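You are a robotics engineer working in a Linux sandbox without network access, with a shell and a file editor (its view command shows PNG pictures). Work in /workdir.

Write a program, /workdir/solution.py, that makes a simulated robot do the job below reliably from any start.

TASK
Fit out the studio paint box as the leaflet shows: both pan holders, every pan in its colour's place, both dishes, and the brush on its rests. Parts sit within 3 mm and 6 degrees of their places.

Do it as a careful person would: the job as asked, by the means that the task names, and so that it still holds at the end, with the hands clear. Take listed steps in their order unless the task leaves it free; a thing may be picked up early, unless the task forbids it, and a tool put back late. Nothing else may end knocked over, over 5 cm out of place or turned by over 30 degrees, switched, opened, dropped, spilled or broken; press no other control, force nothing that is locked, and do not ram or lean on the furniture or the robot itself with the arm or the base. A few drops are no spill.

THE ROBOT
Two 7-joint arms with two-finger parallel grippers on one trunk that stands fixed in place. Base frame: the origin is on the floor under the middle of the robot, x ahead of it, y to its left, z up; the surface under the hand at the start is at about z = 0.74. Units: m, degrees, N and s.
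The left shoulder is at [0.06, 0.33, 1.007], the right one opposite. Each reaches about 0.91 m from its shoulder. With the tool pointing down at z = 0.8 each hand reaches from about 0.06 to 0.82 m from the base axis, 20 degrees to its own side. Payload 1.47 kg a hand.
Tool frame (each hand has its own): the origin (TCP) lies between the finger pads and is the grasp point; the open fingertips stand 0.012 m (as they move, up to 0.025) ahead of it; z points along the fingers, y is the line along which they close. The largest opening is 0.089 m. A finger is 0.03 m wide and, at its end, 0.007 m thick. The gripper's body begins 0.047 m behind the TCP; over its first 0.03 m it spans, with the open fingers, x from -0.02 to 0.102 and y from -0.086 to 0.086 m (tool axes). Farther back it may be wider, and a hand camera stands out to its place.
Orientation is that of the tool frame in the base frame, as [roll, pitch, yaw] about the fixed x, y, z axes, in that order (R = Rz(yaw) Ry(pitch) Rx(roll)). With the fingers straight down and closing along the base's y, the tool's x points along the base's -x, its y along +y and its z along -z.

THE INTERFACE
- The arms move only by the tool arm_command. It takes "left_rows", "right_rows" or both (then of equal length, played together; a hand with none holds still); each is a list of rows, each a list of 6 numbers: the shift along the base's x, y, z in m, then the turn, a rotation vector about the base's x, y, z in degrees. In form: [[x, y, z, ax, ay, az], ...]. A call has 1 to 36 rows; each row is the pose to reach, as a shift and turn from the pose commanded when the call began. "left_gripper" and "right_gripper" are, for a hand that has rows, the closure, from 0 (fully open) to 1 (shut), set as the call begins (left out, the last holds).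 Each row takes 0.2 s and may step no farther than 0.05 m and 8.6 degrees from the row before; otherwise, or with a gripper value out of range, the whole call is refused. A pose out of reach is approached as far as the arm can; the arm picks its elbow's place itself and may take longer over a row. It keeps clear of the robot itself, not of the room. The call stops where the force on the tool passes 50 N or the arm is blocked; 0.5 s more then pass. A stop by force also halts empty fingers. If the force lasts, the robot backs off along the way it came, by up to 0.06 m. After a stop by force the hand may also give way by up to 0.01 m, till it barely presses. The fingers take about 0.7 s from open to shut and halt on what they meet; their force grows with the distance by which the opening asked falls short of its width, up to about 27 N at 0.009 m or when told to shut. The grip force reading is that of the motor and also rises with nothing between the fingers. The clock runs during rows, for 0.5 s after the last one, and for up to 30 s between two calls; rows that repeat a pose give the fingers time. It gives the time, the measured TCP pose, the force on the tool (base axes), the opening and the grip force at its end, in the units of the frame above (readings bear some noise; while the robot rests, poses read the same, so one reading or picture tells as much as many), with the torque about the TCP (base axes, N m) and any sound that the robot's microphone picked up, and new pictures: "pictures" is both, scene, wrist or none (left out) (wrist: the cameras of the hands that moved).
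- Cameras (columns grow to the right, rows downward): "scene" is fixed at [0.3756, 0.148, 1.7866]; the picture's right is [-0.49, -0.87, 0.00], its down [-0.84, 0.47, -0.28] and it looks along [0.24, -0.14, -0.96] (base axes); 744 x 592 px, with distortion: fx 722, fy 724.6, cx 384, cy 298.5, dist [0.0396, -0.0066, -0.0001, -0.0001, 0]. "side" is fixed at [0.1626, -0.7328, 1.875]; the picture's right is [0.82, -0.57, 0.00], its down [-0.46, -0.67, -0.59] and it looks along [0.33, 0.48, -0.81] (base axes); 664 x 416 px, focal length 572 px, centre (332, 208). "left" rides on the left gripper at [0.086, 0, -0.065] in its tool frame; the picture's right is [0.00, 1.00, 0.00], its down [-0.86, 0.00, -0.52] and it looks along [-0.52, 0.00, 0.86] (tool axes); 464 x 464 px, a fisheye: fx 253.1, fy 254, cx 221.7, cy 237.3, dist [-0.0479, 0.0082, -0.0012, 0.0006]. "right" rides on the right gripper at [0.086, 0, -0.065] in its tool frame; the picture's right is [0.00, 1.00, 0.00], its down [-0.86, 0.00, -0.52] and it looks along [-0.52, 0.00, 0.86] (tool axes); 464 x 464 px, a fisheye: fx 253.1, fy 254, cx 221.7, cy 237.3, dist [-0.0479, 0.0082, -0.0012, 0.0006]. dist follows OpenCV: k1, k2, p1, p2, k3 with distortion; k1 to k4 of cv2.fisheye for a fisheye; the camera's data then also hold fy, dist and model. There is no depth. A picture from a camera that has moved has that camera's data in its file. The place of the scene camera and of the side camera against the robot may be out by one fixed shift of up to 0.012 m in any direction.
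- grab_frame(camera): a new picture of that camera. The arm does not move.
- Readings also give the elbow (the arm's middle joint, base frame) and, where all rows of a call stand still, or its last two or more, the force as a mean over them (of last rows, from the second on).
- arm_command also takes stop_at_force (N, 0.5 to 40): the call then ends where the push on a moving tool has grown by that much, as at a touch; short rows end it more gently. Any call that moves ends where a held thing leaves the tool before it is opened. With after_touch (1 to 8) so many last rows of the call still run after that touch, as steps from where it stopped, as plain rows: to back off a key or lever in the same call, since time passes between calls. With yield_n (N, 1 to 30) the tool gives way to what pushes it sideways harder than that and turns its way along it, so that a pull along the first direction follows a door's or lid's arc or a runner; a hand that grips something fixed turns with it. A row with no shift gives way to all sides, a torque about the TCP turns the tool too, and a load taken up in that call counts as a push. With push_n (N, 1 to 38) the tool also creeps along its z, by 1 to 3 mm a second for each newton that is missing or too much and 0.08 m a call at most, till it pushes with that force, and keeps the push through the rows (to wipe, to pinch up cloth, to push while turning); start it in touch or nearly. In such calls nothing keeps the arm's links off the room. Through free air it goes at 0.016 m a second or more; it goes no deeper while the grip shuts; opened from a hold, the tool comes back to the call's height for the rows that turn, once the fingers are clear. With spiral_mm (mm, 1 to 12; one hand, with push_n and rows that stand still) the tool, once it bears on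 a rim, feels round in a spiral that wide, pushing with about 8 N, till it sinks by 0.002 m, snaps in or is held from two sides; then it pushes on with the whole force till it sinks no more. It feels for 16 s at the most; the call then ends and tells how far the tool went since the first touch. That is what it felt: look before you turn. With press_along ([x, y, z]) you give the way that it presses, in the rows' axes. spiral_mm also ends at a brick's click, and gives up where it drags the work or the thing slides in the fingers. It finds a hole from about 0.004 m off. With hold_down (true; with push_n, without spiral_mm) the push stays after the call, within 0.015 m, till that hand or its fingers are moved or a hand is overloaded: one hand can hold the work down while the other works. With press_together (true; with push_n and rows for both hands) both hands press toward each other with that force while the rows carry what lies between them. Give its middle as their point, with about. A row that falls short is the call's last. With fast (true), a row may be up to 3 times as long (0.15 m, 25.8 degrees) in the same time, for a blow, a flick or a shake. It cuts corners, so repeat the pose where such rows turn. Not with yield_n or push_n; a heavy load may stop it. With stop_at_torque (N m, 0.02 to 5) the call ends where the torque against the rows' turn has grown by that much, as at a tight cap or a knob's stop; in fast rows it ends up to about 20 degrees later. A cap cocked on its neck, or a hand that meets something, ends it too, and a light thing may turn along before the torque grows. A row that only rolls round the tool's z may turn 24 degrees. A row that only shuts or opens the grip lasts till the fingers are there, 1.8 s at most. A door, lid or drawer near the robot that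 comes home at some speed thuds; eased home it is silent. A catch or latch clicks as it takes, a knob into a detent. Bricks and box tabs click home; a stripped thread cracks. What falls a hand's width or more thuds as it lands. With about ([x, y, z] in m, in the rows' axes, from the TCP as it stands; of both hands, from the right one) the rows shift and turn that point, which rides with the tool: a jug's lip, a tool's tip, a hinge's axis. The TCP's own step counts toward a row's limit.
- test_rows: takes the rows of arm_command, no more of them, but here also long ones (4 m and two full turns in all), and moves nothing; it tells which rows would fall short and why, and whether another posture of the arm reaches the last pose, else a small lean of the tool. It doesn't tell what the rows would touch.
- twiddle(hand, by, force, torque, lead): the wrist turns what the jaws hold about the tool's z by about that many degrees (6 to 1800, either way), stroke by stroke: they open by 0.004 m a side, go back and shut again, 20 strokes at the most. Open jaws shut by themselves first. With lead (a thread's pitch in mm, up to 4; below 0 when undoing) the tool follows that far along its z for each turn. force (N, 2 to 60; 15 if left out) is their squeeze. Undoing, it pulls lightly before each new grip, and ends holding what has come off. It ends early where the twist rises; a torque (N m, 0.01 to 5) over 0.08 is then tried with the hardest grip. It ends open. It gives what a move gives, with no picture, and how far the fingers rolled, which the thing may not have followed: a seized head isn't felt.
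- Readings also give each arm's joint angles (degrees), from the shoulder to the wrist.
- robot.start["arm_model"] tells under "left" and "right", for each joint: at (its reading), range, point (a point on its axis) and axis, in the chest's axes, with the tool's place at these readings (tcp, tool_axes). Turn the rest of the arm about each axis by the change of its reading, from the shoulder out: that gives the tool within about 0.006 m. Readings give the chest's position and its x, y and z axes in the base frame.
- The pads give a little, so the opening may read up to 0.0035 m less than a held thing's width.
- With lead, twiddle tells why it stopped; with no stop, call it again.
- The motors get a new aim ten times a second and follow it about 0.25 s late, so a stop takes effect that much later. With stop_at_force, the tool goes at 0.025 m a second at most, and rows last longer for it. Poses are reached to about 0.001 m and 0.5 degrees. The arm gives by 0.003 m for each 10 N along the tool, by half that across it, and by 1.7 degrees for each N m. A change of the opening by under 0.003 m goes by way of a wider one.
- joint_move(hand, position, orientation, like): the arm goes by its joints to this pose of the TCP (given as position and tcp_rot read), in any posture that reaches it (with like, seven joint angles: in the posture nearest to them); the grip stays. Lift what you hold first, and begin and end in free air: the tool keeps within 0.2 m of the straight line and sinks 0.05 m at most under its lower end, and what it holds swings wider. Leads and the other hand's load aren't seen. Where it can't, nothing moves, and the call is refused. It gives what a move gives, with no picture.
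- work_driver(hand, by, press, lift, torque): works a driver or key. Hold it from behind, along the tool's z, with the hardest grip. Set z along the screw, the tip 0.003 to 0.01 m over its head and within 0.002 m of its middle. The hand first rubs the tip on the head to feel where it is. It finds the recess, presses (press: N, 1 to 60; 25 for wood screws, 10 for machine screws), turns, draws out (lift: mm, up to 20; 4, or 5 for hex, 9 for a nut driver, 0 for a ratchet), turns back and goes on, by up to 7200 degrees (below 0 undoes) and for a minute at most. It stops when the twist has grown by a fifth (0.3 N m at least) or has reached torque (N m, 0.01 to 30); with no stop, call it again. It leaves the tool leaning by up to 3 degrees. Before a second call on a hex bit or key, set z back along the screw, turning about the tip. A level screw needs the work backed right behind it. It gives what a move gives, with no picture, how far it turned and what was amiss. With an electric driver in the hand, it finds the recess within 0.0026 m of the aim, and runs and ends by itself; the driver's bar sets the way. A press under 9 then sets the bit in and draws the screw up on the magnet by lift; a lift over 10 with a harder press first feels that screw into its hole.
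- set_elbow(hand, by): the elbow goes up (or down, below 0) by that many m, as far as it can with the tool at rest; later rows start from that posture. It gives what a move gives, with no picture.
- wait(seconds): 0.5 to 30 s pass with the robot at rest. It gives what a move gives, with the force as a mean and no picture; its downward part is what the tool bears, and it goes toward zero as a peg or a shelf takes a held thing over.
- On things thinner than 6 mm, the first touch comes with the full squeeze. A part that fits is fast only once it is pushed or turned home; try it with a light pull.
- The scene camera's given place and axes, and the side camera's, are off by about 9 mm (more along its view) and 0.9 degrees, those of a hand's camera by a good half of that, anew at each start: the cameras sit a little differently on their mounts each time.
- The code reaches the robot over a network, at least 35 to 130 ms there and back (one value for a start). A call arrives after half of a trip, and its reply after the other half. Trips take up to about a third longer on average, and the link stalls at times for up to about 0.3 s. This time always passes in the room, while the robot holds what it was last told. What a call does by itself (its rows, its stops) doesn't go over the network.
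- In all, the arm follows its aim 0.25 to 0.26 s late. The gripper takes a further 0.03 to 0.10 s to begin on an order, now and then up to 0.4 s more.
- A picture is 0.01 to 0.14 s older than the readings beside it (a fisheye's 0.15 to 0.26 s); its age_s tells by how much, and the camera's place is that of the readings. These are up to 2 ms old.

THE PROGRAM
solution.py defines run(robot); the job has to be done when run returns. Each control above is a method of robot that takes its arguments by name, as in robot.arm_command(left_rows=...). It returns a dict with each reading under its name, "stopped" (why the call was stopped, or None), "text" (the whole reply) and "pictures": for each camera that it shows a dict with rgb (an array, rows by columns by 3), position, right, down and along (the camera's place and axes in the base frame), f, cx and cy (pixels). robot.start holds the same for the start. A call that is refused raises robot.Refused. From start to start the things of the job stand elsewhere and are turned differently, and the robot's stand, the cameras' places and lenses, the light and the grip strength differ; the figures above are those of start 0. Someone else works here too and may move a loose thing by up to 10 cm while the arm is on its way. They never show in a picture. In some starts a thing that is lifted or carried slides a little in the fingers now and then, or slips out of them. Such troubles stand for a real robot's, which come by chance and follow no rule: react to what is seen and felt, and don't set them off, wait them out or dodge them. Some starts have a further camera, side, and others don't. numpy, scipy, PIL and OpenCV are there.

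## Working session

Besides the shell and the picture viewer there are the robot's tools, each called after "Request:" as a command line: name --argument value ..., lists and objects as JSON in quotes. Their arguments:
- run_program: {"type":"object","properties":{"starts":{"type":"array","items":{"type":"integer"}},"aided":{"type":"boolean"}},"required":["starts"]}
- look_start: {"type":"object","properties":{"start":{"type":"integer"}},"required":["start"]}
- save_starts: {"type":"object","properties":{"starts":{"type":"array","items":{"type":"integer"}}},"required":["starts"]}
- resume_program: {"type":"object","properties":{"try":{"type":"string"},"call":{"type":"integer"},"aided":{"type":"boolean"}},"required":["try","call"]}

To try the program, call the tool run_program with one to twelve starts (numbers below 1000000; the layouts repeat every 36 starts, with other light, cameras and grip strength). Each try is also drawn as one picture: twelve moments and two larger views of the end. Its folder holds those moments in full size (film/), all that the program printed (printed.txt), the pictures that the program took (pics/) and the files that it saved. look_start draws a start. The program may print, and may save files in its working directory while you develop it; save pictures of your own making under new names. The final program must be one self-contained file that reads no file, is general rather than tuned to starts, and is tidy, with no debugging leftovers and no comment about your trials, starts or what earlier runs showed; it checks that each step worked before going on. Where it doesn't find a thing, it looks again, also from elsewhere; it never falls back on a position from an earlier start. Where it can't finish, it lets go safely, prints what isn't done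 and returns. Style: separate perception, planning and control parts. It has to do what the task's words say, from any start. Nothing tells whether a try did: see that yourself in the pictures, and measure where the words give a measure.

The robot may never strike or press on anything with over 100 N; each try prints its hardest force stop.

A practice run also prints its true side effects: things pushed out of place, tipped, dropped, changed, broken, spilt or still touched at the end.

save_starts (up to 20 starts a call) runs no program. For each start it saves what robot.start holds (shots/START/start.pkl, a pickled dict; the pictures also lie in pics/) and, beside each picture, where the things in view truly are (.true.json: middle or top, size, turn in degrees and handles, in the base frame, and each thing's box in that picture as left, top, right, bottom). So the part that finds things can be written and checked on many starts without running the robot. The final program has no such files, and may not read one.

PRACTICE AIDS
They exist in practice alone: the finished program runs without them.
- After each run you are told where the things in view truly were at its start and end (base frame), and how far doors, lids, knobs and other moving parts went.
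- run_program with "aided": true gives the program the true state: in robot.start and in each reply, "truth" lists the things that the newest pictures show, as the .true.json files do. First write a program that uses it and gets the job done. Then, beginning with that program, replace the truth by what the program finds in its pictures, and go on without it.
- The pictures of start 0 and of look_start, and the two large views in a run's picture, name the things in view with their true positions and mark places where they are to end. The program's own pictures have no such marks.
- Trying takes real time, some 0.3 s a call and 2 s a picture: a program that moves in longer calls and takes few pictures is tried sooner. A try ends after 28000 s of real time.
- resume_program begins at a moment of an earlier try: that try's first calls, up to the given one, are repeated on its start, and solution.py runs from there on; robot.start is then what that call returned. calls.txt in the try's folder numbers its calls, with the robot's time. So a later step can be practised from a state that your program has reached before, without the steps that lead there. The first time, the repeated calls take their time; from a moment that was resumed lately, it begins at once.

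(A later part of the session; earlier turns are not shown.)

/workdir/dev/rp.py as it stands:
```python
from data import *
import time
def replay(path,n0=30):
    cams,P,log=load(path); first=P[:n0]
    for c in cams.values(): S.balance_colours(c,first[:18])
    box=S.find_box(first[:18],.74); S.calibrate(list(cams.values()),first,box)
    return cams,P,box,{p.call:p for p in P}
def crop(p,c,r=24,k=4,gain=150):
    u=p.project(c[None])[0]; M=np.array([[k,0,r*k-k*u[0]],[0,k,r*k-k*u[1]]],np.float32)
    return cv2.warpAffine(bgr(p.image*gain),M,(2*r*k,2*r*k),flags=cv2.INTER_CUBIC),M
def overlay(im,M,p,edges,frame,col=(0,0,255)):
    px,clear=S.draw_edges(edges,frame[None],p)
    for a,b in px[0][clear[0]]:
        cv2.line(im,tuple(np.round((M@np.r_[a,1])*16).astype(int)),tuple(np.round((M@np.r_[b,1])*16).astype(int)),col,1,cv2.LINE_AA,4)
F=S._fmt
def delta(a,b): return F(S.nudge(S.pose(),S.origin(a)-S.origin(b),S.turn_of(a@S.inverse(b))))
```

```bash
cd /workdir; cat dev/t75.py; cat src/22_fit.py; cat src/12_shapes.py
```

```text
from bench import *
import time
MM=S.MM
for r in runs(*sys.argv[1:]):
    for st in r.steps:
        if st['kind']=='match_again':
            sc,args=r.live(st)
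            if args[0].shape in S.HOLDERS:
                old=scene(st['after']).parts[-1]; S._LOG.clear(); t=time.time(); sc.match_again(*args)
                print(r.name,st['call'],F(old),'%.1f'%((S.inverse(old.frame)@sc.parts[-1].frame)[0,3]/MM),'q%.2f'%sc.parts[-1].quality,S._LOG[0].split('holder')[1],'%.1fs'%(time.time()-t),flush=True)
        elif st['kind']=='update' and st['call'] in (35,89,295) and '86' in r.name:
            sc,args=r.live(st); sc.parts=sc.fitted(); sc.mats=scene(st['after']).mats; S._LOG.clear(); sc._find_long_parts(args[0]); print(st['call'],[F(p) for p in sc.loose()+sc.stands],S._LOG)
# ----------------------------------------------------------------------------------------------
# Perception: matching a shape's edges to pictures
# ----------------------------------------------------------------------------------------------

FREE, LEVEL, SLIDING = [0, 1, 2, 3, 4, 5], [0, 1, 2, 5], [0, 1, 5]


def best_pictures(pictures, point, count, cover=Solids()):
    """The nearest pictures that show this point."""
    showing = [p for p in pictures if p.shows(p.project(point[None]))[0] and not cover.hide(p.eye, point[None])[0]]
    return sorted(showing, key=lambda p: np.linalg.norm(p.eye - point))[:count]


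def draw_edges(edges, frames, picture):
    """For each pose and edge piece: its ends in the picture, and whether it shows as a clear edge."""
    to_camera = (inverse(picture.frame) @ edges.facing(frames, picture.eye)).astype(np.float32)
    local = transform(to_camera, edges.ends.reshape(-1, 3).astype(np.float32))
    pixels = picture.camera.pixels(local).reshape(len(frames), -1, 2, 2)
    eye = -(origin(to_camera)[:, None] @ to_camera[:, :3, :3])[:, 0]
    heights = eye @ edges.faces.reshape(-1, 3).T - dot(edges.faces, edges.ends[:, :1]).ravel()
    facing = heights.reshape(len(frames), -1, 2) / np.linalg.norm(eye, axis=1)[:, None, None]
    left, right = facing[..., 0], facing[..., 1]
    clear = np.where(edges.signs != 0, left > 0.2, np.maximum(left, right) > 0.15)
    return pixels, clear & picture.shows((pixels[:, :, 0] + pixels[:, :, 1]) / 2)


def across(pixels):
    """The lengths of pieces in a picture, and the unit vectors to their left."""
    span = pixels[..., 1, :] - pixels[..., 0, :]
    length = np.hypot(span[..., 0], span[..., 1]) + 1e-6
    return length, span[..., ::-1] * np.array([1, -1], np.float32) / length[..., None]


def contrast(difference, signs):
    """The size of a colour difference, counting only channels that have the expected sign."""
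    difference = np.where(signs[..., None] * difference < 0, 0, difference)
    return np.sqrt(np.einsum("...i,...i", difference, difference) / difference.shape[-1])


class Score:
    """Rates poses of a model by how well pictures show it."""

    def best(self, model, frames, count):
        return frames[np.argsort(-self(model, frames))[:count]]

    def climb(self, model, frames, shift, turn, moves=FREE, rounds=6, count=40):
        """Improve each of these poses by random steps that grow finer; gives them and their scores, best first."""
        random = np.random.default_rng(0)
        spread = np.isin(np.arange(6), moves) * np.repeat([shift, turn], 3)
        rows = np.arange(len(frames))
        for done in range(rounds):
            steps = random.normal(size=(len(frames), count, 6)) * spread * 0.3 ** (done / (rounds - 1))
            steps[:, 0] = 0
            samples = nudge(frames[:, None], steps[..., :3], steps[..., 3:])
            scores = self(model, samples)
            best = np.take_along_axis(steps, np.argsort(-scores, 1)[:, :4, None], 1).mean(1)
            samples[:, 0] = nudge(frames, best[:, :3], best[:, 3:])
            scores[:, 0] = self(model, samples[:, 0])
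            frames, values = samples[rows, scores.argmax(1)], scores.max(1)
        order = np.argsort(-values)
        return frames[order], values[order]


class EdgeScore(Score):
    """The share of a shape's edges that lie on edges in the pictures; `width` is the slack in pixels."""

    FIRM = 0.12

    def __init__(self, pictures, width=1.35):
        self.pictures, self.width = pictures, width
        self.images = [np.log(cv2.GaussianBlur(p.image, (0, 0), width * 0.55) + 0.1) for p in pictures]

    def __call__(self, edges, frames):
        flat = frames.reshape(-1, 4, 4)
        found, sought = np.zeros(len(flat)), np.full(len(flat), 10.0)
        for picture, image in zip(self.pictures, self.images):
            pixels, clear = draw_edges(edges, flat, picture)
            pose_index, piece = np.nonzero(clear)
            pixels = pixels[clear]
            length, left = across(pixels)
            difference = 0
            for share in (0.2, 0.5, 0.8):
                spot = pixels[:, 0] * share + pixels[:, 1] * (1 - share)
                difference += sample(image, spot + self.width * left) - sample(image, spot - self.width * left)
            strength = contrast(difference @ edges.channels / 3, edges.signs[piece].astype(np.float32)) ** 1.5
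            found += np.bincount(pose_index, length * strength / (strength + self.FIRM ** 1.5), len(flat))
            sought += np.bincount(pose_index, length, len(flat))
        return (found / sought).reshape(frames.shape[:-2])


def edge_field(image):
    """How far each pixel stands out from those around as an edge: by doubled direction (two channels), and in all."""
    light = np.log(cv2.GaussianBlur(image, (0, 0), 0.5) + 0.1)
    x, y = cv2.Scharr(light, -1, 1, 0) / 32, cv2.Scharr(light, -1, 0, 1) / 32
    tensor = np.stack([dot(x, x) - dot(y, y), 2 * dot(x, y), dot(x, x) + dot(y, y)], -1) / 3
    energy = tensor[..., 2]
    faint = np.float32([0.015, 0.015, 0.04])
    return tensor / ((cv2.GaussianBlur(energy, (0, 0), 3) + energy / 2)[..., None] + faint ** 2)


class PanScore(Score):
    """How well sharp edges run along the borders of the faces of a pan near this point, with none inside them.

    The weakest side of the face that shows best counts most, so that a piece of something longer rates low.
    Of a pan that is `sunk` in a pocket only the top face counts.
    """

    WINDOW = np.stack(np.meshgrid(np.arange(113), np.arange(113)), -1)
    SHARES = np.float32([[0.17], [0.39], [0.61], [0.83]])

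    def __init__(self, pictures, point, slack=0.3 * MM, sunk=False):
        self.views, self.faces = [], np.array([[not sunk], [not sunk], [True]])
        for picture in pictures:
            corner = np.round(picture.project(point[None])[0] - len(self.WINDOW) // 2).astype(np.float32)
            image = sample(picture.image, corner + self.WINDOW)
            blur = max(slack * picture.camera.focal[0] / np.linalg.norm(picture.eye - point), 0.3)
            edges = cv2.GaussianBlur(edge_field(image), (0, 0), blur) * float(np.hypot(1, blur / 1.3))
            self.views.append((picture, corner, image, edges))

    def _sides(self, shape, frames, picture, corner, image, edges):
        """For each pose, each of the three faces toward the eye and each of its sides: a rating and its weight."""
        eye = ((picture.eye.astype(np.float32) - origin(frames))[:, None] @ frames[:, :3, :3])[:, 0]
        mirror = np.where(np.eye(3, dtype=bool)[[0, 1, 2, 2]], np.sign(eye)[:, None], 1)[:, :, None]
        points = transform(frames, (pan_outlines(shape) * mirror).reshape(-1, 16, 3))
        starts = picture.project(points).reshape(-1, 4, 4, 2)
        spans = np.roll(starts, -1, 2) - starts
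        shown, starts = picture.shows((starts + spans / 2)[:, :3]), starts - corner
        x, y = spans[..., 0], spans[..., 1]
        squares = x * x + y * y + 1e-6
        widths = np.abs(x[:, :3, :1] * y[:, :3, 1:2] - y[:, :3, :1] * x[:, :3, 1:2])
        widths *= (np.abs(eye) > shape.size / 2)[..., None] / np.sqrt(squares[:, :3].max(2, keepdims=True))

        found = sample(edges, starts[..., None, :] + spans[..., None, :] * self.SHARES).mean(3)
        rating = ((y * y - x * x) * found[..., 0] - 2 * x * y * found[..., 1]) / squares
        rating[:, 2] = rating[:, 2:].max(1) + 0.15 * rating[:, 2:].min(1)
        middles = starts[:, :3].mean(2, keepdims=True)
        inside = sample(edges, np.concatenate([middles, 0.7 * middles + 0.3 * starts[:, :3]], 2))[..., 2:].mean(2)
        rating = rating[:, :3] - inside * np.clip((widths - 4) / 9, 0, 1.5)
        white = np.clip(1.8 - 5 * saturation(sample(image, middles[:, :2])), 0, 1)
        rating[:, :2] = np.minimum(rating[:, :2], rating[:, :2] * white)
        return rating, np.clip((widths - 2) / 12, 0, 1) * shown * self.faces

    def __call__(self, shape, frames):
        flat = frames.reshape(-1, 4, 4).astype(np.float32)
        total, weight = np.zeros((2, len(flat), 3, 4))
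        for view in self.views:
            rating, share = self._sides(shape, flat, *view)
            total, weight = total + share * rating, weight + share
        mean = total.sum((1, 2)) / (weight.sum((1, 2)) + 0.3)
        weakest = (total / (weight + 0.07)).min(2)[np.arange(len(flat)), weight.sum(2).argmax(1)]
        return (mean + weakest).reshape(frames.shape[:-2]) / 2


def saturation(colours):
    """How far colours are from the white of the pans."""
    return np.ptp(colours / np.float32([1, 1, 1.08]), axis=-1) / (colours.mean(-1) + 0.02)


def match_edges(edges, frame, picture, reach, cover):
    """Look across each edge piece for the edge in the picture: points, targets, directions, weights."""
    pixels, clear = (a[0] for a in draw_edges(edges, frame[None], picture))
    placed = edges.at(edges.facing(frame, picture.eye))
    points = placed.ends.mean(1)
    slant = dot(placed.faces, unit(picture.eye - points)[:, None]).min(1)
    clear &= ((edges.signs != 0) | (slant < 0) | (slant > 0.2)) & ~cover.hide(picture.eye, points)
    points, pixels, signs = points[clear], pixels[clear], edges.signs[clear]
    length, left = across(pixels)
    middle = picture.project(points)
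    offsets = np.arange(-reach - 1, reach + 1.01, 0.25)
    spots = (middle[:, None, None] + left[:, None, None] * offsets[:, None, None]
             + (pixels[:, 1] - pixels[:, 0])[:, None, None] * np.linspace(-0.35, 0.35, 7)[:, None])
    profile = sample(picture.image, spots).mean(2)
    slope = contrast((profile[:, 6:] - profile[:, :-6]) @ edges.channels, signs[:, None])
    offsets = offsets[3:-3]
    peaks = (slope[:, 1:-1] >= slope[:, :-2]) & (slope[:, 1:-1] > slope[:, 2:])
    index = np.argmax(peaks * slope[:, 1:-1] * np.exp(-0.5 * (offsets[1:-1] / reach) ** 2), 1) + 1
    rows = np.arange(len(index))
    before, top, after = slope[rows, index - 1], slope[rows, index], slope[rows, index + 1]
    offset = offsets[index] + 0.125 * np.clip((before - after) / (before - 2 * top + after - 1e-9), -1, 1)
    relative = top / (profile.mean((1, 2)) + 0.1)
    weights = peaks[rows, index - 1] * np.minimum(length / 10, 1.5) * relative ** 2 / (relative ** 2 + 0.1 ** 2)
    return points, middle + left * offset[:, None], left, weights


def fit(edges, frame, pictures, moves, reaches=(3, 2, 1.5), cover=Solids(), cameras=()):
    """Move a shape's edges until they meet those in the pictures; the mounts of `cameras` are fitted too.

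    Gives the pose, and the share of the edges that were then found in place.
    """
    edges = edges.split(max(np.ptp(edges.ends, axis=(0, 1)).max() / 12, 6 * MM))
    scales = np.repeat([MM, 1.0], 3)
    quality = 0.0
    for reach in reaches:
        matches = [match_edges(edges, frame, p, reach, cover) for p in pictures]
        weights = np.concatenate([np.zeros(0)] + [m[3] for m in matches])
        if weights.sum() < 2:
            return frame, 0.0
        mounts = [camera.mount for camera in cameras]

        def apply(change):
            step = np.zeros(6)
            step[moves] = change[:len(moves)]
            for camera, mount, part in zip(cameras, mounts, change[len(moves):].reshape(-1, 6) * scales):
                camera.mount = mount @ pose(part[:3], part[3:])
            return nudge(frame, step[:3] * MM, step[3:])

        def misses(change):
            motion = apply(change) @ inverse(frame)
            return np.concatenate([dot(p.project(transform(motion, points)) - targets, left)
                                   for p, (points, targets, left, _) in zip(pictures, matches)])

        count = len(moves) + 6 * len(cameras)
        start = misses(np.zeros(count))
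        slopes = np.stack([(misses(0.1 * row) - start) / 0.1 for row in np.eye(count)], 1)
        change = np.zeros(count)
        for tolerance in reach * np.array([1, 0.5, 0.3, 0.25, 0.25]):
            trust = weights / (1 + ((start + slopes @ change) / tolerance) ** 2)
            change = -np.linalg.solve(slopes.T * trust @ slopes + 0.02 * np.eye(count), slopes.T * trust @ start)
        found = (weights > 0.1) & (np.abs(start + slopes @ change) < 0.8)
        frame, quality = apply(change), found.mean()
    return frame, quality


# ----------------------------------------------------------------------------------------------
# Known shapes: the kit and its surroundings (drawn in mm)
# ----------------------------------------------------------------------------------------------

@dataclass(eq=False)
class Edges:
    """Short straight pieces of a shape's edges.

    Each has two ends, the normals of the faces on its left and right, and a sign: 1 if the left
    face looks lighter than what lies beyond the edge, -1 if darker, 0 if it may be either.
    `channels` mixes the colours in which that is judged. The edges of a `turned` shape are its
    outline, which faces the eye from any side of its x axis.
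    """
    ends: np.ndarray
    faces: np.ndarray
    signs: np.ndarray
    channels: np.ndarray = field(default_factory=lambda: np.eye(3, dtype=np.float32))
    turned: bool = False

    def join(self, *others):
        return replace(self, **{key: np.concatenate([getattr(edges, key) for edges in (self, *others)])
                                for key in ("ends", "faces", "signs")})

    @classmethod
    def outline(cls, corners, z, sign=0, hole=False):
        """The border of a face that looks up; its corners run anticlockwise."""
        points = np.c_[corners[::-1] if hole else corners, np.full(len(corners), z)] * MM
        ends = np.stack([points, np.roll(points, -1, 0)], 1)
        walls = np.cross(unit(ends[:, 1] - ends[:, 0]), UP)
        return cls(ends, np.stack([np.broadcast_to(UP, walls.shape), walls], 1), np.full(len(ends), sign))

    @classmethod
    def block(cls, size):
        ends, faces = [], []
        for a, b in itertools.combinations(CORNERS, 2):
            if np.sum(a != b) == 1:
                ends.append(np.array([a, b]) * size / 2 * MM)
                faces.append(np.diag(a)[a == b])
        return cls(np.array(ends), np.array(faces), np.zeros(len(ends)))

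    def at(self, frame):
        return replace(self, ends=transform(frame, self.ends), faces=rotate(frame, self.faces))

    def split(self, length):
        """The same edges in pieces of about this length."""
        counts = np.maximum(np.round(np.linalg.norm(self.ends[:, 1] - self.ends[:, 0], axis=1) / length), 1)
        index = np.repeat(np.arange(len(counts)), counts.astype(int))
        shares = np.concatenate([np.c_[np.arange(n), np.arange(n) + 1] / n for n in counts])[..., None]
        ends = self.ends[index, :1] * (1 - shares) + self.ends[index, 1:] * shares
        return replace(self, ends=ends, faces=self.faces[index], signs=self.signs[index])

    def facing(self, frames, eye):
        """The poses at which to draw these edges for an eye."""
        if not self.turned:
            return frames
        sight = ((eye - origin(frames))[..., None, :] @ frames[..., :3, :3])[..., 0, :]
        return frames @ spin(0, np.degrees(np.arctan2(-sight[..., 1], sight[..., 2])))


def rectangle(length, width, x=0.0, y=0.0):
    return np.array([[-1, -1], [1, -1], [1, 1], [-1, 1]]) * [length / 2, width / 2] + [x, y]


def circle(radius, x=0.0, y=0.0, count=20):
    angles = np.arange(count) * 2 * np.pi / count
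    return np.c_[np.cos(angles), np.sin(angles)] * radius * (1 + 3.3 / count ** 2) + [x, y]


@dataclass(eq=False)
class Shape:
    """What is known of a kind of thing.

    `size` is that of its main body, centred on its origin. It looks the same after a turn by `period`.
    """
    name: str
    size: np.ndarray
    edges: Edges
    solids: Solids
    period: float = 180.0

    def __post_init__(self):
        self.size = np.array(self.size) * MM


@functools.cache
def pan_outlines(shape):
    """The corners of a pan's faces toward +x, +y and +z, and of the paint in the last."""
    half, outlines = shape.size / 2, []
    for axis, inset in ((0, 0), (1, 0), (2, 0), (2, PAN_RIM)):
        others = [(axis + 1) % 3, (axis + 2) % 3]
        outlines.append(np.full((4, 3), half[axis], np.float32))
        outlines[-1][:, others] = rectangle(*2 * (half[others] - inset))
    return np.array(outlines)


def pan_shape(name, width, length):
    paint = Edges.outline(rectangle(width - 2 * PAN_RIM / MM, length - 2 * PAN_RIM / MM), 5.05, sign=-1)
    return Shape(name, (width, length, 10), paint,
                 Solids.spanning((-width / 2, width / 2, -length / 2, length / 2, -5, 5)))


def pocket_places(count):
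    return (np.arange(count) - (count - 1) / 2) * 186 / count


def holder_shape(name, pan, count):
    pocket, width = pan.size[:2] / MM + 1.6, pan.size[1] / MM + 8
    edges = Edges.join(Edges.outline(rectangle(200, width), 4, sign=1),
                       *[Edges.outline(rectangle(*pocket, x), 4, sign=1, hole=True) for x in pocket_places(count)])
    solids = Solids.spanning((-100, 100, -width / 2, width / 2, -4, 4),
                             (-100, -97, -8, 8, 4, 18), (97, 100, -8, 8, 4, 18))
    return Shape(name, (200, width, 8), edges.split(25 * MM), solids)


def dish_shape():
    edges = Edges.join(Edges.outline(circle(27), 9.5, sign=1), Edges.outline(circle(23.5), 10.5, sign=1, hole=True))
    bands = Solids.join([Solids.spanning((-27, 27, -7.3, 7.3, 2, 11), (-22, 22, -6, 6, -11, 2)).at(spin(2, angle))
                         for angle in range(0, 180, 30)])
    return Shape("dish", (54, 54, 22), edges, bands, period=1.0)


def brush_shape():
    """Its outline, and the rims of the handle's end and of the ferrule where they show against something else."""
    lengths, radii = np.array([-47.5, -15, 27, 35, 39.5, 50.5]), np.array([4.4, 4.9, 4.9, 3.2, 3.5, 0.4])
    sides = Edges.outline(np.r_[np.c_[lengths, -radii], np.c_[lengths, radii][::-1]], 0, sign=1)
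    rims = [Edges(np.array([[[x, y, z], [x, -y, z]]]) * MM, unit([[normal, normal]]), np.ones(1)) for x, y, z, normal
            in ((-48.5, 2.5, 3.6, (1, 0, 0.4)), (-48.5, 2.5, -3.6, (-1, 0, 0)), (35, -2, 2.8, (0, 0, 1)))]
    edges = Edges.join(Edges(sides.ends[:-1], sides.faces[:-1], sides.signs[:-1]), *rims)
    edges = replace(edges, channels=np.array([[1], [0], [-1]], np.float32), turned=True).split(10 * MM)
    return Shape("brush", (96, 10, 10), edges, Solids.spanning((-49, 51, -5, 5, -5, 5)), period=360.0)


def rest_solids(y=0.0, z=0.0):
    """The two forks that bear the brush, standing at this height."""
    forks = [(x - 3, x + 3, y0, y1, z, z + height) for x in (-22, 22)
             for y0, y1, height in ((y - 8.5, y + 8.5, 6), (y - 8.5, y - 5.5, 12), (y + 5.5, y + 8.5, 12))]
    return Solids.spanning(*forks)


def box_shape():
    """The origin is the middle of the top face."""
    hollows = [rectangle(202, 40, 0, 56), rectangle(202, 29, 0, 5), circle(23, -83, -50), circle(23, 83, -50)]
    edges = Edges.join(Edges.outline(rectangle(232, 168), 0),
                       *[Edges.outline(h, 0, sign=1, hole=True) for h in hollows])
    solids = Solids.join([Solids.spanning((-116, 116, -84, 84, -18, 0)), rest_solids(-50)])
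    return Shape("box", (232, 168, 18), edges.split(16 * MM), solids)


def leaflet_shape():
    """The origin is the middle of the lower edge; the board leans away along y."""
    edges = Edges.join(*[Edges.outline(rectangle(x1 - x0, y1 - y0, (x0 + x1) / 2, (y0 + y1) / 2), 0, sign=-1)
                         for x0, x1, y0, y1 in LEAFLET_PANELS])
    board_and_prop = Solids.spanning((-211, 211, 6, 306, -8, 0), (-135, 135, 6, 306, -175, 0)).at(LEAFLET_SLOPE)
    foot_and_wall = Solids.spanning((-211, 211, 5, 200, 0, 5), (-2000, 2000, 205, 230, 0, 1000))
    solids = Solids.join([board_and_prop, foot_and_wall])
    return Shape("leaflet", (420, 297, 0), edges.split(20 * MM).at(LEAFLET_SLOPE), solids)


HOLLOW = 4 * MM
PAN_RIM = 1.3 * MM
LEAFLET_SLOPE = spin(0, 60)
LEAFLET_PANELS = ((57, 194.3, 21.3, 120.3), (-94, 43, 33.7, 120.3))
LEAFLET_PLAN_MIDDLE, LEAFLET_PLAN_SCALE = np.array([125.7, 70.8]), 0.592
LEAFLET_SHADE = 0.78

FULL_PAN, HALF_PAN = pan_shape("full pan", 19, 30), pan_shape("half pan", 16, 19)
FULL_HOLDER, HALF_HOLDER = holder_shape("full pan holder", FULL_PAN, 7), holder_shape("half pan holder", HALF_PAN, 8)
DISH, BRUSH, BOX, LEAFLET = dish_shape(), brush_shape(), box_shape(), leaflet_shape()
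MAT = Shape("mat", (230, 230, 9), Edges.block(np.array([230, 230, 9])).split(20 * MM),
            Solids.spanning((-115, 115, -115, 115, -4.5, 4.5)))
STRIP = Shape("strip", (8, 86, 10), Edges.block(np.array([8, 86, 10])).split(20 * MM),
              Solids.spanning((-4, 4, -43, 43, -5, 5)))
CRADLE = Shape("cradle", (50, 17, 12), Edges.join(*[Edges.outline(rectangle(6, 17, x), 10) for x in (-22, 22)]),
               rest_solids())
PANS, HOLDERS = (FULL_PAN, HALF_PAN), (FULL_HOLDER, HALF_HOLDER)
LIES = ((0, 0, 0), (0, 90, 0), (90, 0, 0), (0, -90, 0), (-90, 0, 0), (0, 180, 0))


@dataclass
class Row:
    """A holder, the pans that it takes, and where its slot lies across the box (mm)."""
    holder: Shape
    pan: Shape
    count: int
    y: float


ROWS = (Row(FULL_HOLDER, FULL_PAN, 7, 56), Row(HALF_HOLDER, HALF_PAN, 8, 5))


@dataclass(eq=False)
class Place:
    """Where a part belongs, in the box's frame; a pan's place also has its pocket's number and its holder's place."""
    name: str
    shape: Shape
    frame: np.ndarray
    step: int
    pocket: int = None
    within: "Place" = None


def kit_places():
    """Every part's place, with the leaflet's step that fills it."""
    places = []
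    for step, row in enumerate(ROWS, 3):
        slot = Place(row.holder.name, row.holder, pose(np.array([0, row.y, 0]) * MM), 2)
        places += [slot] + [Place(f"{row.pan.name} {n + 1}", row.pan, pose(np.array([x, row.y, 5]) * MM), step, n, slot)
                            for n, x in enumerate(pocket_places(row.count))]
    places += [Place(f"dish {n}", DISH, pose(np.array([x, -50, 7]) * MM), 5) for n, x in ((1, -83), (2, 83))]
    places.append(Place("brush", BRUSH, pose(np.array([0.6, -50, 11]) * MM), 5))
    return sorted(places, key=lambda place: place.step)


PLACES = kit_places()


@dataclass(eq=False)
class Thing:
    """A shape at a pose. A part that sits where it belongs has that `seat`; a pan has the `tint` that was seen."""
    shape: Shape
    frame: np.ndarray
    quality: float = 1.0
    tint: np.ndarray = None
    seat: Place = None
    inspected: bool = False

    @property
    def position(self):
        return origin(self.frame)

    @property
    def solids(self):
        return self.shape.solids.at(self.frame)

    @property
    def upright(self):
        return lean_of(self.frame) < 1

    def unseat(self):
        """It may no longer sit in its place, and needs a closer look."""
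        self.seat, self.inspected, self.quality = None, False, 0.5
```

```bash
cd /workdir; cat src/28_scene.py; cat src/50_job.py
```

```text
# ----------------------------------------------------------------------------------------------
# Perception: the scene as a whole
# ----------------------------------------------------------------------------------------------

def refit(thing, pictures, moves, cover, contents=()):
    """A thing's pose in these pictures, if it is within a few mm of where it was, and how well they show it.

    The edges of its `contents` stand in for those that they hide.
    """
    if not pictures:
        return thing.frame, 0.0
    if thing.shape not in PANS:
        edges = Edges.join(thing.shape.edges, *[c.shape.edges.at(inverse(thing.frame) @ c.frame) for c in contents])
        return fit(edges, thing.frame, pictures, moves, (5, 3, 2), cover)
    rough, fine = (PanScore(pictures, thing.position, slack, bool(thing.seat)) for slack in (1 * MM, 0.3 * MM))
    frames, _ = rough.climb(thing.shape, thing.frame[None], 1 * MM, 3, moves, rounds=3, count=60)
    frames, scores = fine.climb(thing.shape, frames, 0.5 * MM, 2, moves, rounds=4, count=60)
    by_paint, share = fit(thing.shape.edges, frames[0], pictures, moves, (2.5, 1.5), cover)
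    return by_paint if share > 0.45 and lean_of(thing.frame) < 60 else frames[0], scores[0]


def stands_proud(thing, quality, pictures, cover):
    """Whether the pictures show a part clearly better with an edge on the rim of its hollow than lying in it."""
    leans = [(0, 0, 0), (9, 0, 0), (-9, 0, 0), (0, 12, 0), (0, -12, 0)]
    guesses = above(thing.frame, 2 * MM) @ pose(turn=leans if thing.shape in PANS else leans[:1])
    frame, rating = max((refit(replace(thing, frame=guess), pictures, FREE, cover) for guess in guesses),
                        key=lambda match: match[1])
    body = thing.shape.solids[0]
    rise = (body.at(frame).corners() - body.at(thing.frame).corners())[..., 2].max()
    note("proud", thing.shape.name, rise / MM, rating - quality, inverse(thing.frame) @ frame)
    return rise > 3.3 * MM and rating > quality + 0.11


def ground(table):
    return Solids.spanning((-500, 2000, -2000, 2000, -40, 0)).at(level(0, 0, table))


def solids_of(things):
    return Solids.join([thing.solids for thing in things])


class Scene:
    """What is on the table and where, and which part is meant for which place."""

    FAINT, SEEN, DISH_SEEN, CLEAR, SURE = 0.1, 0.3, 0.42, 0.47, 0.55

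    def __init__(self, box, leaflet, paints):
        self.box, self.leaflet, self.paints = box, leaflet, paints
        self.table = box.position[2] - BOX.size[2]
        self.mats, self.stands, self.parts, self.clutter = [], [], [], Solids()
        self.misses = []

    def _bearers(self):
        return [self.box] + self.mats + [part for part in self.fitted() if part.shape in HOLDERS]

    def _things(self):
        return [self.box, self.leaflet] + self.mats + self.stands + self.parts

    def floors(self):
        """The surfaces on which a part may lie flat."""
        return Solids.join([ground(self.table)] + [thing.solids[0] for thing in self._bearers()])

    def obstacles(self, without=None):
        """Everything that stands on those surfaces."""
        bearers = self._bearers()
        return Solids.join([self.clutter] + [thing.solids[1:] if thing in bearers else thing.solids
                                             for thing in self._things() if thing is not without])

    def _kit(self):
        """The box with what sits in it, the surfaces that have hollows being as low as those."""
        bearers = self._bearers()
        return Solids.join([Solids.join([thing.solids[0].at(pose(-HOLLOW * UP)), thing.solids[1:]])
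                            if thing in bearers else thing.solids for thing in [self.box] + self.fitted()])

    def _surroundings(self):
        """What a loose pan may rest against, other than its like."""
        things = [self.leaflet] + self.mats + self.stands + [part for part in self.loose() if part.shape not in PANS]
        return Solids.join([ground(self.table), self._kit(), solids_of(things)])

    def cover(self, without=None):
        """What may hide a thing from a camera."""
        return solids_of([self.leaflet] + [part for part in self.parts if part is not without])

    def seated(self, place):
        return next((part for part in self.parts if part.seat is place), None)

    def fitted(self):
        """The parts that sit in their places, the holders first."""
        return sorted((part for part in self.parts if part.seat), key=lambda part: part.seat.step)

    def loose(self):
        return [part for part in self.parts if not part.seat]

    def empty_places(self):
        return [place for place in PLACES if not self.seated(place)]

    def base_of(self, place):
        """The thing that takes the part for this place."""
        return place.within and self.seated(place.within) or self.box

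    def target(self, place):
        base = self.base_of(place)
        return base.frame @ (place.frame if base is self.box else inverse(place.within.frame) @ place.frame)

    def lies_at(self, part, place):
        return np.linalg.norm(part.position - origin(self.target(place))) < 8 * MM

    def doubtful(self, part):
        """Whether a part needs a closer look before it is gripped."""
        plain = part.shape in PANS and part.upright and part.quality > self.SURE and not self._missed(part)
        plain = plain and not np.isfinite(self.box.solids.top(part.position)[0])
        return not (part.inspected or plain)

    def _missed(self, part):
        return any(np.linalg.norm(part.position - miss) < 4 * MM for miss in self.misses)

    def _misfit(self, part, place):
        """Below 0 if this part may be the one for this place; the more a pan leans, the less its colour tells."""
        misfit = 0.2 - part.quality + 0.05 * np.linalg.norm(part.position - origin(self.target(place)))
        if part.shape not in PANS:
            return misfit
        apart = 0.1 if part.tint is None else tint_distance(part.tint[None], self.paints[place.shape])[0, place.pocket]
        apart = min(apart, 0.25) * np.interp(lean_of(part.frame), [10, 60], [1, 0.4])
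        return misfit + 3 * apart if apart < 0.14 else 1.0

    def choice(self):
        """The loose part that is meant for each empty place."""
        places, parts = self.empty_places(), self.loose()
        misfits = np.array([[self._misfit(part, place) if part.shape is place.shape else 1.0 for part in parts]
                            for place in places]).reshape(len(places), len(parts))
        pairs = zip(*linear_sum_assignment(np.minimum(misfits, 0)))
        return {places[i]: parts[j] for i, j in pairs if misfits[i, j] < 0}

    def _likely(self):
        """The chosen parts, and for each pan's place that has none the two faint matches that come nearest."""
        chosen = self.choice()
        likely = list(chosen.values())
        faint = [part for part in self.loose()
                 if part.shape in PANS and part.quality < self.CLEAR and part not in likely]
        for place in self.empty_places():
            if place.shape in PANS and place not in chosen:
                misfits = np.array([self._misfit(part, place) for part in faint])
                likely += [faint[n] for n in np.argsort(misfits)[:2] if misfits[n] < 0.22]
        return likely

    def blockers(self, place, part):
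        """The other loose parts that lie on or right beside a place."""
        return [other for other in self.loose() if other is not part
                and other.solids.clearance(place.shape.solids, self.target(place)) < 10 * MM]

    def neighbours(self, part):
        """The other loose parts that may keep the hand from a part."""
        return [other for other in self.loose()
                if other is not part and other.solids.distances(part.position).min() < 60 * MM]

    def _shift(self, thing, frame):
        """Give a thing a new pose; the box and what sits in it move as one."""
        kit, motion = [self.box] + self.fitted(), frame @ inverse(thing.frame)
        for moved in kit if thing in kit else [thing]:
            moved.frame = motion @ moved.frame

    def track(self, thing, picture, hidden=Solids()):
        """Bring a thing's place up to date from one close picture; false if it isn't there."""
        pans = [part for part in self.fitted() if thing.seat and part.seat.within is thing.seat]
        frame, quality = refit(thing, [picture], SLIDING, Solids.join([self.cover(thing), hidden]), pans)
        note("track", thing, frame, quality)
        if quality < self.SEEN or np.linalg.norm(origin(frame) - thing.position) > 5 * MM:
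            return False
        if thing.shape is BRUSH:  # One view along the brush tells little of where its ends are.
            frame = frame @ pose([-(inverse(thing.frame) @ frame)[0, 3], 0, 0])
        self._shift(thing, frame)
        return True

    def sight(self, part, picture):
        """Track a part before it is gripped. If it was missed here before and then found again, it is only hidden."""
        if self.track(part, picture) or self._missed(part):
            return True
        self.misses.append(part.position)
        return False

    def confirm(self, part, place, pictures, closely=False):
        """Whether these pictures show the part sitting in this place; it is marked accordingly.

        Only close pictures from several sides tell whether it is all the way down.
        """
        target, cover = self.target(place), self.cover(part)
        top = pose([0, 0, part.shape.size[2] / 2])
        views = best_pictures(pictures, origin(target @ top), 5)
        frame, quality = refit(Thing(part.shape, target, seat=place), views, SLIDING, cover)
        offset, tint = inverse(target) @ frame, part.tint
        sits = (quality > self.SEEN and np.linalg.norm(origin(offset)) < 2.3 * MM
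                and abs(wrap(yaw_of(offset), part.shape.period)) < 6)
        if sits and part.shape in PANS:
            tint = colour_at(origin(frame @ top), views)
            sits = tint_distance(tint[None], self.paints[part.shape])[0, place.pocket] < 0.16
            note("tint", place.name, tint_distance(tint[None], self.paints[part.shape])[0].round(2))
        if sits and closely and len(views) > 1:
            sits = not stands_proud(Thing(part.shape, frame, seat=place), quality, views, cover)
        note("confirm", place.name, sits, len(views), offset, quality)
        if sits:
            part.seat, part.frame, part.tint = place, frame, tint
        else:
            part.unseat()
        return sits

    def check_kit(self, pictures, closely=False):
        """Find the box again, and confirm all that sat in it; closely, also that no two colours are mixed up."""
        self._follow_box(pictures)
        for part in self.fitted():
            self.confirm(part, part.seat, pictures, closely)
        for shape in PANS if closely else ():
            pans = [part for part in self.fitted() if part.shape is shape]
            tints = np.reshape([pan.tint for pan in pans], (-1, 3))
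            apart = tint_distance(tints, self.paints[shape][[pan.seat.pocket for pan in pans]])
            rows, columns = linear_sum_assignment(apart)
            if np.trace(apart) > apart[rows, columns].sum() + 0.06:
                for row in rows[rows != columns]:
                    pans[row].unseat()

    def match_again(self, part, pictures):
        """Put what close pictures show of a part in its stead."""
        self.parts.remove(part)
        floors = self.floors()
        if part.shape in PANS:
            found = match_pan(part.position, pictures, floors, self._kit(), self._surroundings(), part)
        elif part.shape is DISH:
            found = match_dish(part.position, pictures, floors, part)
        else:
            found = match_long_thing(part.shape, level(*part.position[:2], self.table, yaw_of(part.frame)), pictures)
        note("again", part, found)
        if found.quality > (self.DISH_SEEN if part.shape is DISH else self.SEEN):
            self.parts.append(replace(found, inspected=True))

    def update(self, pictures, thorough=False):
        """Find everything anew in an overview; a thorough search also tries what only one picture hints at."""
        self.parts = self.fitted()
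        self.check_kit(pictures)
        unsure, self.parts = self.loose(), self.fitted()
        self.mats = find_mats(pictures, self.table)
        self._find_long_parts(pictures)
        self._find_small_parts(pictures, 1 if thorough else 2)
        likely = self._likely()
        self.parts = [part for part in self.parts if part.seat or part in likely or part.quality > self.CLEAR]
        self.parts += [part for part in unsure if solids_of(self.loose()).distances(part.position).min(initial=1) > 0]
        self.clutter = find_clutter(pictures, self.table, solids_of(self._things()))

    def _follow_box(self, pictures):
        """Find the box again; what sits in it goes with it."""
        frame, quality = refit(self.box, best_pictures(pictures, self.box.position, 8), SLIDING, self.cover())
        note("box", self.box, frame, quality)
        if quality < 0.5 and (box := find_box(pictures, self.table)):
            views = best_pictures(pictures, box.position, 8)
            for guess in box.frame @ spin(2, np.array([0, 180])):
                cover = solids_of(self.fitted()).at(guess @ inverse(self.box.frame))
                frame, quality = max((frame, quality), fit(BOX.edges, guess, views, SLIDING, (8, 5, 3, 2), cover),
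                                     key=lambda match: match[1])
        self._shift(self.box, frame)

    def _find_long_parts(self, pictures):
        """The holders and the brush, and the stands on which they were laid out."""
        known = solids_of([self.leaflet] + self.parts)
        for shapes, hue in ((HOLDERS, "holder"), ((BRUSH,), "brush")):
            missing = [shape for shape in shapes if all(part.shape is not shape for part in self.parts)]
            if missing:
                self.parts += find_long_things(missing, hue, pictures, self.table, ground(self.table), known)
        cradles = [Thing(CRADLE, part.frame @ pose([0, 0, -11 * MM])) for part in self.loose()
                   if part.shape is BRUSH and part.position[2] - self.floors().top(part.position)[0] > 8 * MM]
        self.stands = cradles or [stand for stand in self.stands if stand.shape is CRADLE]
        if not any(part.shape in HOLDERS and part.position[2] > self.table + 18 * MM for part in self.loose()):
            known = solids_of([self.leaflet, self.box] + self.parts + self.stands)
            beds = solids_of(self.mats).grown(30 * MM)
            self.stands += find_long_things([STRIP, STRIP], "strip", pictures, self.table, beds, known)

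    def _find_small_parts(self, pictures, votes):
        floors = self.floors()
        cover = solids_of([self.leaflet] + self.parts)
        patches = [even_patches(picture, floors, cover) for picture in pictures]
        missing = sum(place.shape is DISH for place in self.empty_places())
< truncated lines 279-360 >
...elf.busy, None
        if arm:
            try:
                self._travel(arm, self._rest(arm))
            except Trouble:
                arm.follow([above(arm.tool, 2 * HOVER)])
                arm.swing(self._rest(arm))
            if arm.swivel > self.MOST_SWIVEL / 2:
                with suppress(Trouble):
                    arm.swing(self._rest(arm))

    def withdraw(self):
        """Set down whatever is between the fingers, and take the hand away."""
        arm, load, self.load = self.busy, self.load, None
        if load and arm.opening > 2 * MM:
            arm.lower(above(arm.tool, -0.15))
        if load:
            arm.set_opening(min(arm.opening + 8 * MM, OPENINGS[-1]))
        if arm and arm.tool[2, 3] < self.ROUGH_TABLE + 0.1:
            arm.follow([above(arm.tool)], step=15 * MM)
        self.park()

    # Looking

    def _in_turn(self):
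        return sorted(self.arms.values(), key=lambda arm: arm is not self.busy)

    def _views(self, arm, wishes):
        """Pictures from the viewpoints nearest to these (target, azimuth, slant, distance)."""
        planner = self.planner()
        views = [planner.viewpoint(arm.side, arm.camera.mount, *wish) for wish in wishes]
        return [self._reach_out(arm, tool, OPENINGS[-2]) for tool, cost in views if np.isfinite(cost)]

    def _overview(self, spots, turn=0):
        pictures = []
        for arm in self._in_turn():
            sign = arm.reach.outward
            targets = [(np.array([x, y * sign, self.ROUGH_TABLE]), slant) for x, y, slant in spots]
            pictures += self._views(arm, [(target, arm.reach.bearing(target) + turn * sign, slant, 0.24)
                                          for target, slant in targets])
        return pictures

    def _round_the_box(self, box):
        pictures = []
        for arm in self._in_turn():
            bearing = arm.reach.bearing(box.position)
            pictures += self._views(arm, [(box.position, bearing + turn, tilt, 0.19) for turn, tilt in self.ALL_ROUND])
        return pictures

    def _close_ups(self, part):
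        """Pictures of a part from three sides, by the better arm for it.

        A pan on edge is seen from front and back, and a tipped dish from the side to which it opens.
        """
        planner, point, lean = self.planner(), part.position, lean_of(part.frame)
        facing = np.degrees(np.arctan2(part.frame[1, 2], part.frame[0, 2]))

        def wishes(arm):
            bearing, slant, turns = arm.reach.bearing(point), 26, np.array([-110, 0, 110])
            if part.shape in PANS and abs(lean - 90) < 35:
                front = wrap(facing - bearing, 180)
                slant, turns = 40, front - np.copysign([0, 90, 180], front)
            elif part.shape is DISH and lean > 20:
                turns = facing - bearing + np.array([-55, 0, 55])
            return [(point, bearing + turn, slant, 0.16) for turn in turns]

        def effort(arm):
            costs = [min(planner.viewpoint(arm.side, arm.camera.mount, *wish)[1], 10) for wish in wishes(arm)]
            return sum(costs) + 1.5 * (arm is not self.busy) + max(-point[1] * arm.reach.outward, 0) / 0.1

        arm = min(self.arms.values(), key=effort)
        return self._views(arm, wishes(arm))

    def get_to_know(self):
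        """Find the box, fit the cameras' mounts on it, read the leaflet and find all the rest."""
        for arm in self.arms.values():
            arm.swing(self._rest(arm))
        cameras, pictures = [arm.camera for arm in self.arms.values()], []
        for spots in (self.OVERVIEW, self.WIDER_VIEW):
            pictures += self._overview(spots)
            for camera in cameras:
                balance_colours(camera, pictures)
            if box := find_box(pictures, self.ROUGH_TABLE):
                pictures += self._round_the_box(box)
                calibrate(cameras, pictures, box)
                leaflet = find_leaflet(pictures, box.position[2] - BOX.size[2])
                if leaflet and box.quality > 0.5:
                    self.scene = Scene(box, leaflet, read_leaflet(pictures, leaflet))
                    self.scene.update(pictures)
                    note("scene", self.scene)
                    return
        raise Trouble("the box or the leaflet is nowhere to be seen")

    def survey(self, thorough=False):
        pictures = self._overview(self.OVERVIEW) + (self._overview(self.WIDER_VIEW, 60) if thorough else [])
        self.scene.update(pictures, thorough)
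        note("scene", self.scene)

    def look_over(self):
        """Check from all sides that every part in the box sits as it should."""
        self.scene.check_kit(self._round_the_box(self.scene.box), closely=True)

    def inspect(self, part, place=None):
        """Look at a part closely: does it sit in its place, or else how does it lie?"""
        pictures = self._close_ups(part)
        if not (place and self.scene.lies_at(part, place) and self.scene.confirm(part, place, pictures, closely=True)):
            self.scene.match_again(part, pictures)

    # Handling

    def _pick(self, arm, move):
        """Take hold of a part; a grip that can't be reached or doesn't take is shunned from then on."""
        try:
            if self.scene.sight(move.part, self._hover(arm, move)):
                return self._grip(arm, move)
        except Trouble:
            self.failed_picks.append(move.part.frame @ move.pick)
            raise
        raise Trouble(f"the {move.part.shape.name} is not where it was seen")

    def _hover(self, arm, move):
        """Bring the open hand over a part, in the arm's usual posture; gives its picture from there."""
        hover = above(move.part.frame @ move.pick)
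        picture = self._reach_out(arm, hover, move.grips.opening)
        return self._reach_out(arm, hover, move.grips.opening) if arm.swivel > self.MOST_SWIVEL else picture

    def _grip(self, arm, move):
        part, tool = move.part, move.part.frame @ move.pick
        if arm.lower(tool) and arm.height_over(tool) > 1.5 * MM:
            raise Trouble(f"the hand met something on its way down to the {part.shape.name}")
        arm.set_opening(0.0)
        self.scene.parts.remove(part)
        self.load = Thing(part.shape, squared(inverse(arm.tool) @ part.frame, move.hold))
        note("held", self.load.frame @ move.hold, arm.opening / MM)
        self._check_hold(arm, move)

    def _check_hold(self, arm, move):
        if not move.holds(arm.opening):
            raise Trouble(f"the fingers do not hold the {move.part.shape.name} as they should")

    def _holding_at(self, frame):
        """The tool pose that has the held part at this pose."""
        return frame @ inverse(self.load.frame)

    def _insert(self, arm, move):
        """Bring the held part into its place, feeling for the hollow if it lands on the rim; true once it is home."""
        place, scene = move.place, self.scene
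        picture = self._travel(arm, above(self._holding_at(scene.target(place) @ move.goal)), look=True,
                               lift=HOVER)
        self._check_hold(arm, move)
        if not scene.track(scene.base_of(place), picture, self.load.solids.at(arm.tool)):
            raise Trouble("the box is not where it was seen")
        home = self._holding_at(scene.target(place) @ move.goal)
        arm.feel_down(home, 9 * MM, 2 * MM)
        heights = [arm.height_over(home)]
        note("insert", inverse(home) @ arm.tool)
        for width in self.SCRUBS:
            if 1.9 * MM < heights[-1] < 12 * MM and not has_sunk_home(place.shape, heights):
                arm.scrub(home, width)
                heights.append(arm.height_over(home))
                note("scrub", inverse(home) @ arm.tool)
        return has_sunk_home(place.shape, heights)

    def _set_down(self, arm, frame):
        tool = self._holding_at(frame)
        self._travel(arm, above(tool), lift=HOVER)
        arm.feel_down(tool, 5 * MM, 7 * MM)

    def _let_go(self, arm, move):
        """Open the fingers and draw the hand straight up; gives a picture from there."""
        move.part.frame, move.part.inspected = arm.tool @ self.load.frame, False
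        arm.set_opening(move.grips.release)
        self.load = None
        self.scene.parts.append(move.part)
        return arm.follow([above(arm.tool)], look=True, step=15 * MM)

    def carry(self, move):
        """Make a transfer and check its outcome; a part that will not go home is set down on the table."""
        arm, part, place = self.arms[move.side], move.part, move.place
        note("carry", move)
        self._pick(arm, move)
        source = arm.tool @ self.load.frame
        try:
            home = bool(place) and (self._insert(arm, move) or self._insert(arm, move))
        except Trouble:
            if move.holds(arm.opening):
                self._set_down(arm, source)
                self._let_go(arm, move)
            raise
        if not home:
            spot = self.planner().resting_spot(move, yaw_of(self.scene.box.frame)) if place else move.goal
            self._set_down(arm, source if spot is None else spot)
        picture = self._let_go(arm, move)
        if home and part.shape not in HOLDERS:
            self.scene.track(self.scene.base_of(place), picture)
            if self.scene.confirm(part, place, [picture]):
                return
        self.inspect(part, place)


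def has_sunk_home(shape, heights):
    """Judge by the hand's heights over home, at the first touch and after each scrub.

    A small part that has slid in the fingers stands higher, but still drops into its hollow or stays there.
    """
    if heights[-1] <= 1.9 * MM:
        return True
    return shape not in HOLDERS and len(heights) > 1 and (heights[-1] < 2.9 * MM or heights[0] - heights[-1] > 3 * MM)


# ----------------------------------------------------------------------------------------------
# The job: deciding what to do next
# ----------------------------------------------------------------------------------------------

class Stuck(Trouble):
    """With what is known of the scene, no move leads on."""


class Job:
    """Works through the leaflet's steps; after any setback the whole table is surveyed anew."""

    MOST_SETBACKS = 16
    MOST_TRIES = 10
    MOST_CHECKS = 3

    def __init__(self, robot):
        self.worker = Worker(robot)
        self.tries, self.checks = Counter(), 0
        self.uncovered = self.unchecked = False

    @property
    def scene(self):
        return self.worker.scene

    def _survey(self, thorough=False):
        self.worker.survey(thorough)
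        self.uncovered = False

    def _carry(self, move, place):
        self.tries[place] += 1
        self.unchecked = True
        self.uncovered |= move.part.shape in HOLDERS
        self.worker.carry(move)

    def _plan(self, part, place):
        """The next move for a part: into its place, or first onto the open table if that is much safer."""
        planner, target = self.worker.planner(part), self.scene.target(place)
        direct = planner.to_place(part, place, target)
        if direct and (direct.cost < 1.2 or self.tries[place] >= 2):
            return direct
        detour = planner.aside(part, yaw_of(target))
        return direct if direct and (not detour or direct.cost < detour.cost + 1.0) else detour

    def _clear_away(self, parts, place):
        """For the sake of a place, inspect or move the uppermost of these parts that allows it; false if none does."""
        homes = {part: home for home, part in self.scene.choice().items()}
        for part in sorted(parts, key=lambda part: -part.position[2]):
            if self.scene.doubtful(part):
                self.worker.inspect(part, homes.get(part))
                return True
            if move := self.worker.planner(part).aside(part, yaw_of(self.scene.box.frame)):
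                self.uncovered |= part.shape not in PANS
                self._carry(move, place)
                return True
        return False

    def _advance(self, places):
        """Make one look or move toward filling these places."""
        scene, chosen = self.scene, self.scene.choice()
        for place in places:
            part = chosen.get(place)
            blockers = scene.blockers(place, part)
            if self._clear_away(blockers, place):
                return None
            if part and (scene.doubtful(part) or scene.lies_at(part, place) and not part.inspected):
                return self.worker.inspect(part, place)
            if part and not blockers and (move := self._plan(part, place)):
                return self._carry(move, place)
        for part in scene.loose():
            if part not in chosen.values() and not part.inspected and not chosen.keys() >= set(places):
                return self.worker.inspect(part)
        if not any(self._clear_away(scene.neighbours(chosen[place]), place) for place in places if place in chosen):
            self.tries.update(dict.fromkeys(places, 3))
            raise Stuck("no way was found to fill " + names_of(places))

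    def _next_places(self):
        """The empty places of the earliest step, without those that were given up."""
        places = [place for place in self.scene.empty_places() if self.tries[place] < self.MOST_TRIES
                  and (not place.within or self.scene.seated(place.within))]
        return [place for place in places if place.step == places[0].step]

    def _fill(self):
        """Fill the places, with a survey once large parts hide nothing any more and a check at the end."""
        while (places := self._next_places()) or self.unchecked and self.checks < self.MOST_CHECKS:
            if not places:
                self.worker.look_over()
                self.checks, self.unchecked = self.checks + 1, False
            elif self.uncovered and places[0].shape not in HOLDERS:
                self._survey()
            else:
                self._advance(places)

    def work(self):
        """Do the job; gives the places that are still empty."""
        setback = None
        for _ in range(self.MOST_SETBACKS):
            try:
                self.worker.withdraw()
                if self.scene:
                    self._survey(thorough=isinstance(setback, Stuck))
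                else:
                    self.worker.get_to_know()
                self._fill()
                break
            except Exception as trouble:  # Whatever the fault, the hand has to let go and the work may still be saved.
                print(f"Setback: {trouble}.")
                setback = trouble
        with suppress(Trouble):
            self.worker.withdraw()
        return self.scene.empty_places() if self.scene else PLACES


def names_of(places):
    return ", ".join(place.name for place in places)


def run(robot):
    empty = Job(robot).work()
    print(f"Not done: {names_of(empty)}." if empty else "The paint box is fitted out.")
```

```bash
cd /workdir; cat dev/bench.py; cat dev/t74.py; ls runs | tail -30; nproc
```

```text
"""Recorded perception steps (snap.pkl) as live objects of the current source."""
from rp import *
cv2.setNumThreads(1)
SH={s.name:s for s in (S.FULL_PAN,S.HALF_PAN,S.FULL_HOLDER,S.HALF_HOLDER,S.DISH,S.BRUSH,S.BOX,S.LEAFLET,S.MAT,S.STRIP,S.CRADLE)}
PL={p.name:p for p in S.PLACES}
def thing(t): return S.Thing(SH[t[0]],t[1].copy(),t[2],t[3],PL.get(t[4]),t[5])
def scene(st):
    s=S.Scene(thing(st['box']),thing(st['leaflet']),{SH[k]:v for k,v in st['paints'].items()}); s.table=st['table']
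    s.mats,s.stands,s.parts=([thing(t) for t in st[k]] for k in ('mats','stands','parts')); s.clutter=S.Solids(*st['clutter']); return s
class Run:
    def __init__(s,name):
        s.name=name; s.start=int(name.split('start')[1]); d=pickle.load(open(f'/workdir/runs/{name}/snap.pkl','rb')); s.steps=d['steps']
        s.cams,P,s.log=load(f'/workdir/runs/{name}'); s.log=[(a,b,{k:v for k,v in c.items() if k!='pictures'}) for a,b,c in s.log]; s.C={p.call:p for p in P}
        for k,(m,b) in d['cams'].items(): s.cams[k].mount,s.cams[k].balance=m,b
    def live(s,step):
        sc=scene(step['before']); out=[]
        for a in step['args']:
            out.append({'box':lambda:sc.box,'part':lambda:sc.parts[a[1]],'place':lambda:PL[a[1]],'picture':lambda:s.C[a[1]],'solids':lambda:S.Solids(a[1],a[2]),'pictures':lambda:[s.C[c] for c in a[1]],'value':lambda:a[1]}[a[0]]())
        return sc,out
def runs(*pats):
    for pat in pats or ['0*']:
        for d in sorted(glob.glob(f'/workdir/runs/{pat}/snap.pkl')): yield Run(d.split('/')[-2])
def pan_edges(shape):
    l,w=shape.size[:2]/S.MM
    return S.Edges.join(shape.edges,S.Edges.outline(S.rectangle(l-2.6,w-2.6),5,sign=-1))
def gap(shape,a,b):
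    """largest corner distance (mm) between two poses of a block"""
    A,B=(S.transform(f,S.CORNERS*shape.size/2) for f in (a,b))
    return np.linalg.norm(A[:,None]-B,axis=2).min(1).max()/S.MM
from bench import *
MM=S.MM
r=Run('029_start86')
def draw(pic,items,name,z=3):
    im=cv2.resize(np.clip(pic.image*170,0,255).astype(np.uint8),None,fx=z,fy=z,interpolation=cv2.INTER_CUBIC)[...,::-1].copy()
    for edges,frame,col in items:
        e=edges.split(5*MM).at(frame).ends
        for a in pic.project(e.mean(1)): cv2.circle(im,tuple(np.round((a+.5)*z*16-8).astype(int)),18,col,-1,cv2.LINE_AA,4)
    return im
ims=[]
for st in r.steps:
    if st['kind']=='track' and st['call'] in (116,119):
        sc,args=r.live(st); af=scene(st['after']); pic=args[1]
        if st['call']==116:
            h=[p for p in af.parts if p.shape is S.HALF_HOLDER][0]; ims.append(draw(pic,[(h.shape.edges,h.frame,(0,0,255))],'')); held=S.inverse(tool(r.log[118][2],'right'))@h.frame
        else: ims.append(draw(pic,[(S.BOX.edges,af.box.frame,(0,255,0)),(h.shape.edges,pic.tool@S.nudge(held,[0,-held[1,3],0]),(0,0,255))],''))
cv2.imwrite('/workdir/v/a.png',np.hstack([i[:1250,330:1050] for i in ims]))
024_start63
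024_start64
024_start65
024_start70
024_start72
024_start73
024_start74
024_start75
025_start102
025_start103
025_start104
025_start105
025_start107
025_start63
025_start64
025_start76
025_start77
026_start103
027_start103
028_start103
029_start78
029_start79
029_start80
029_start81
029_start82
029_start83
029_start84
029_start85
029_start86
029_start87
2
```

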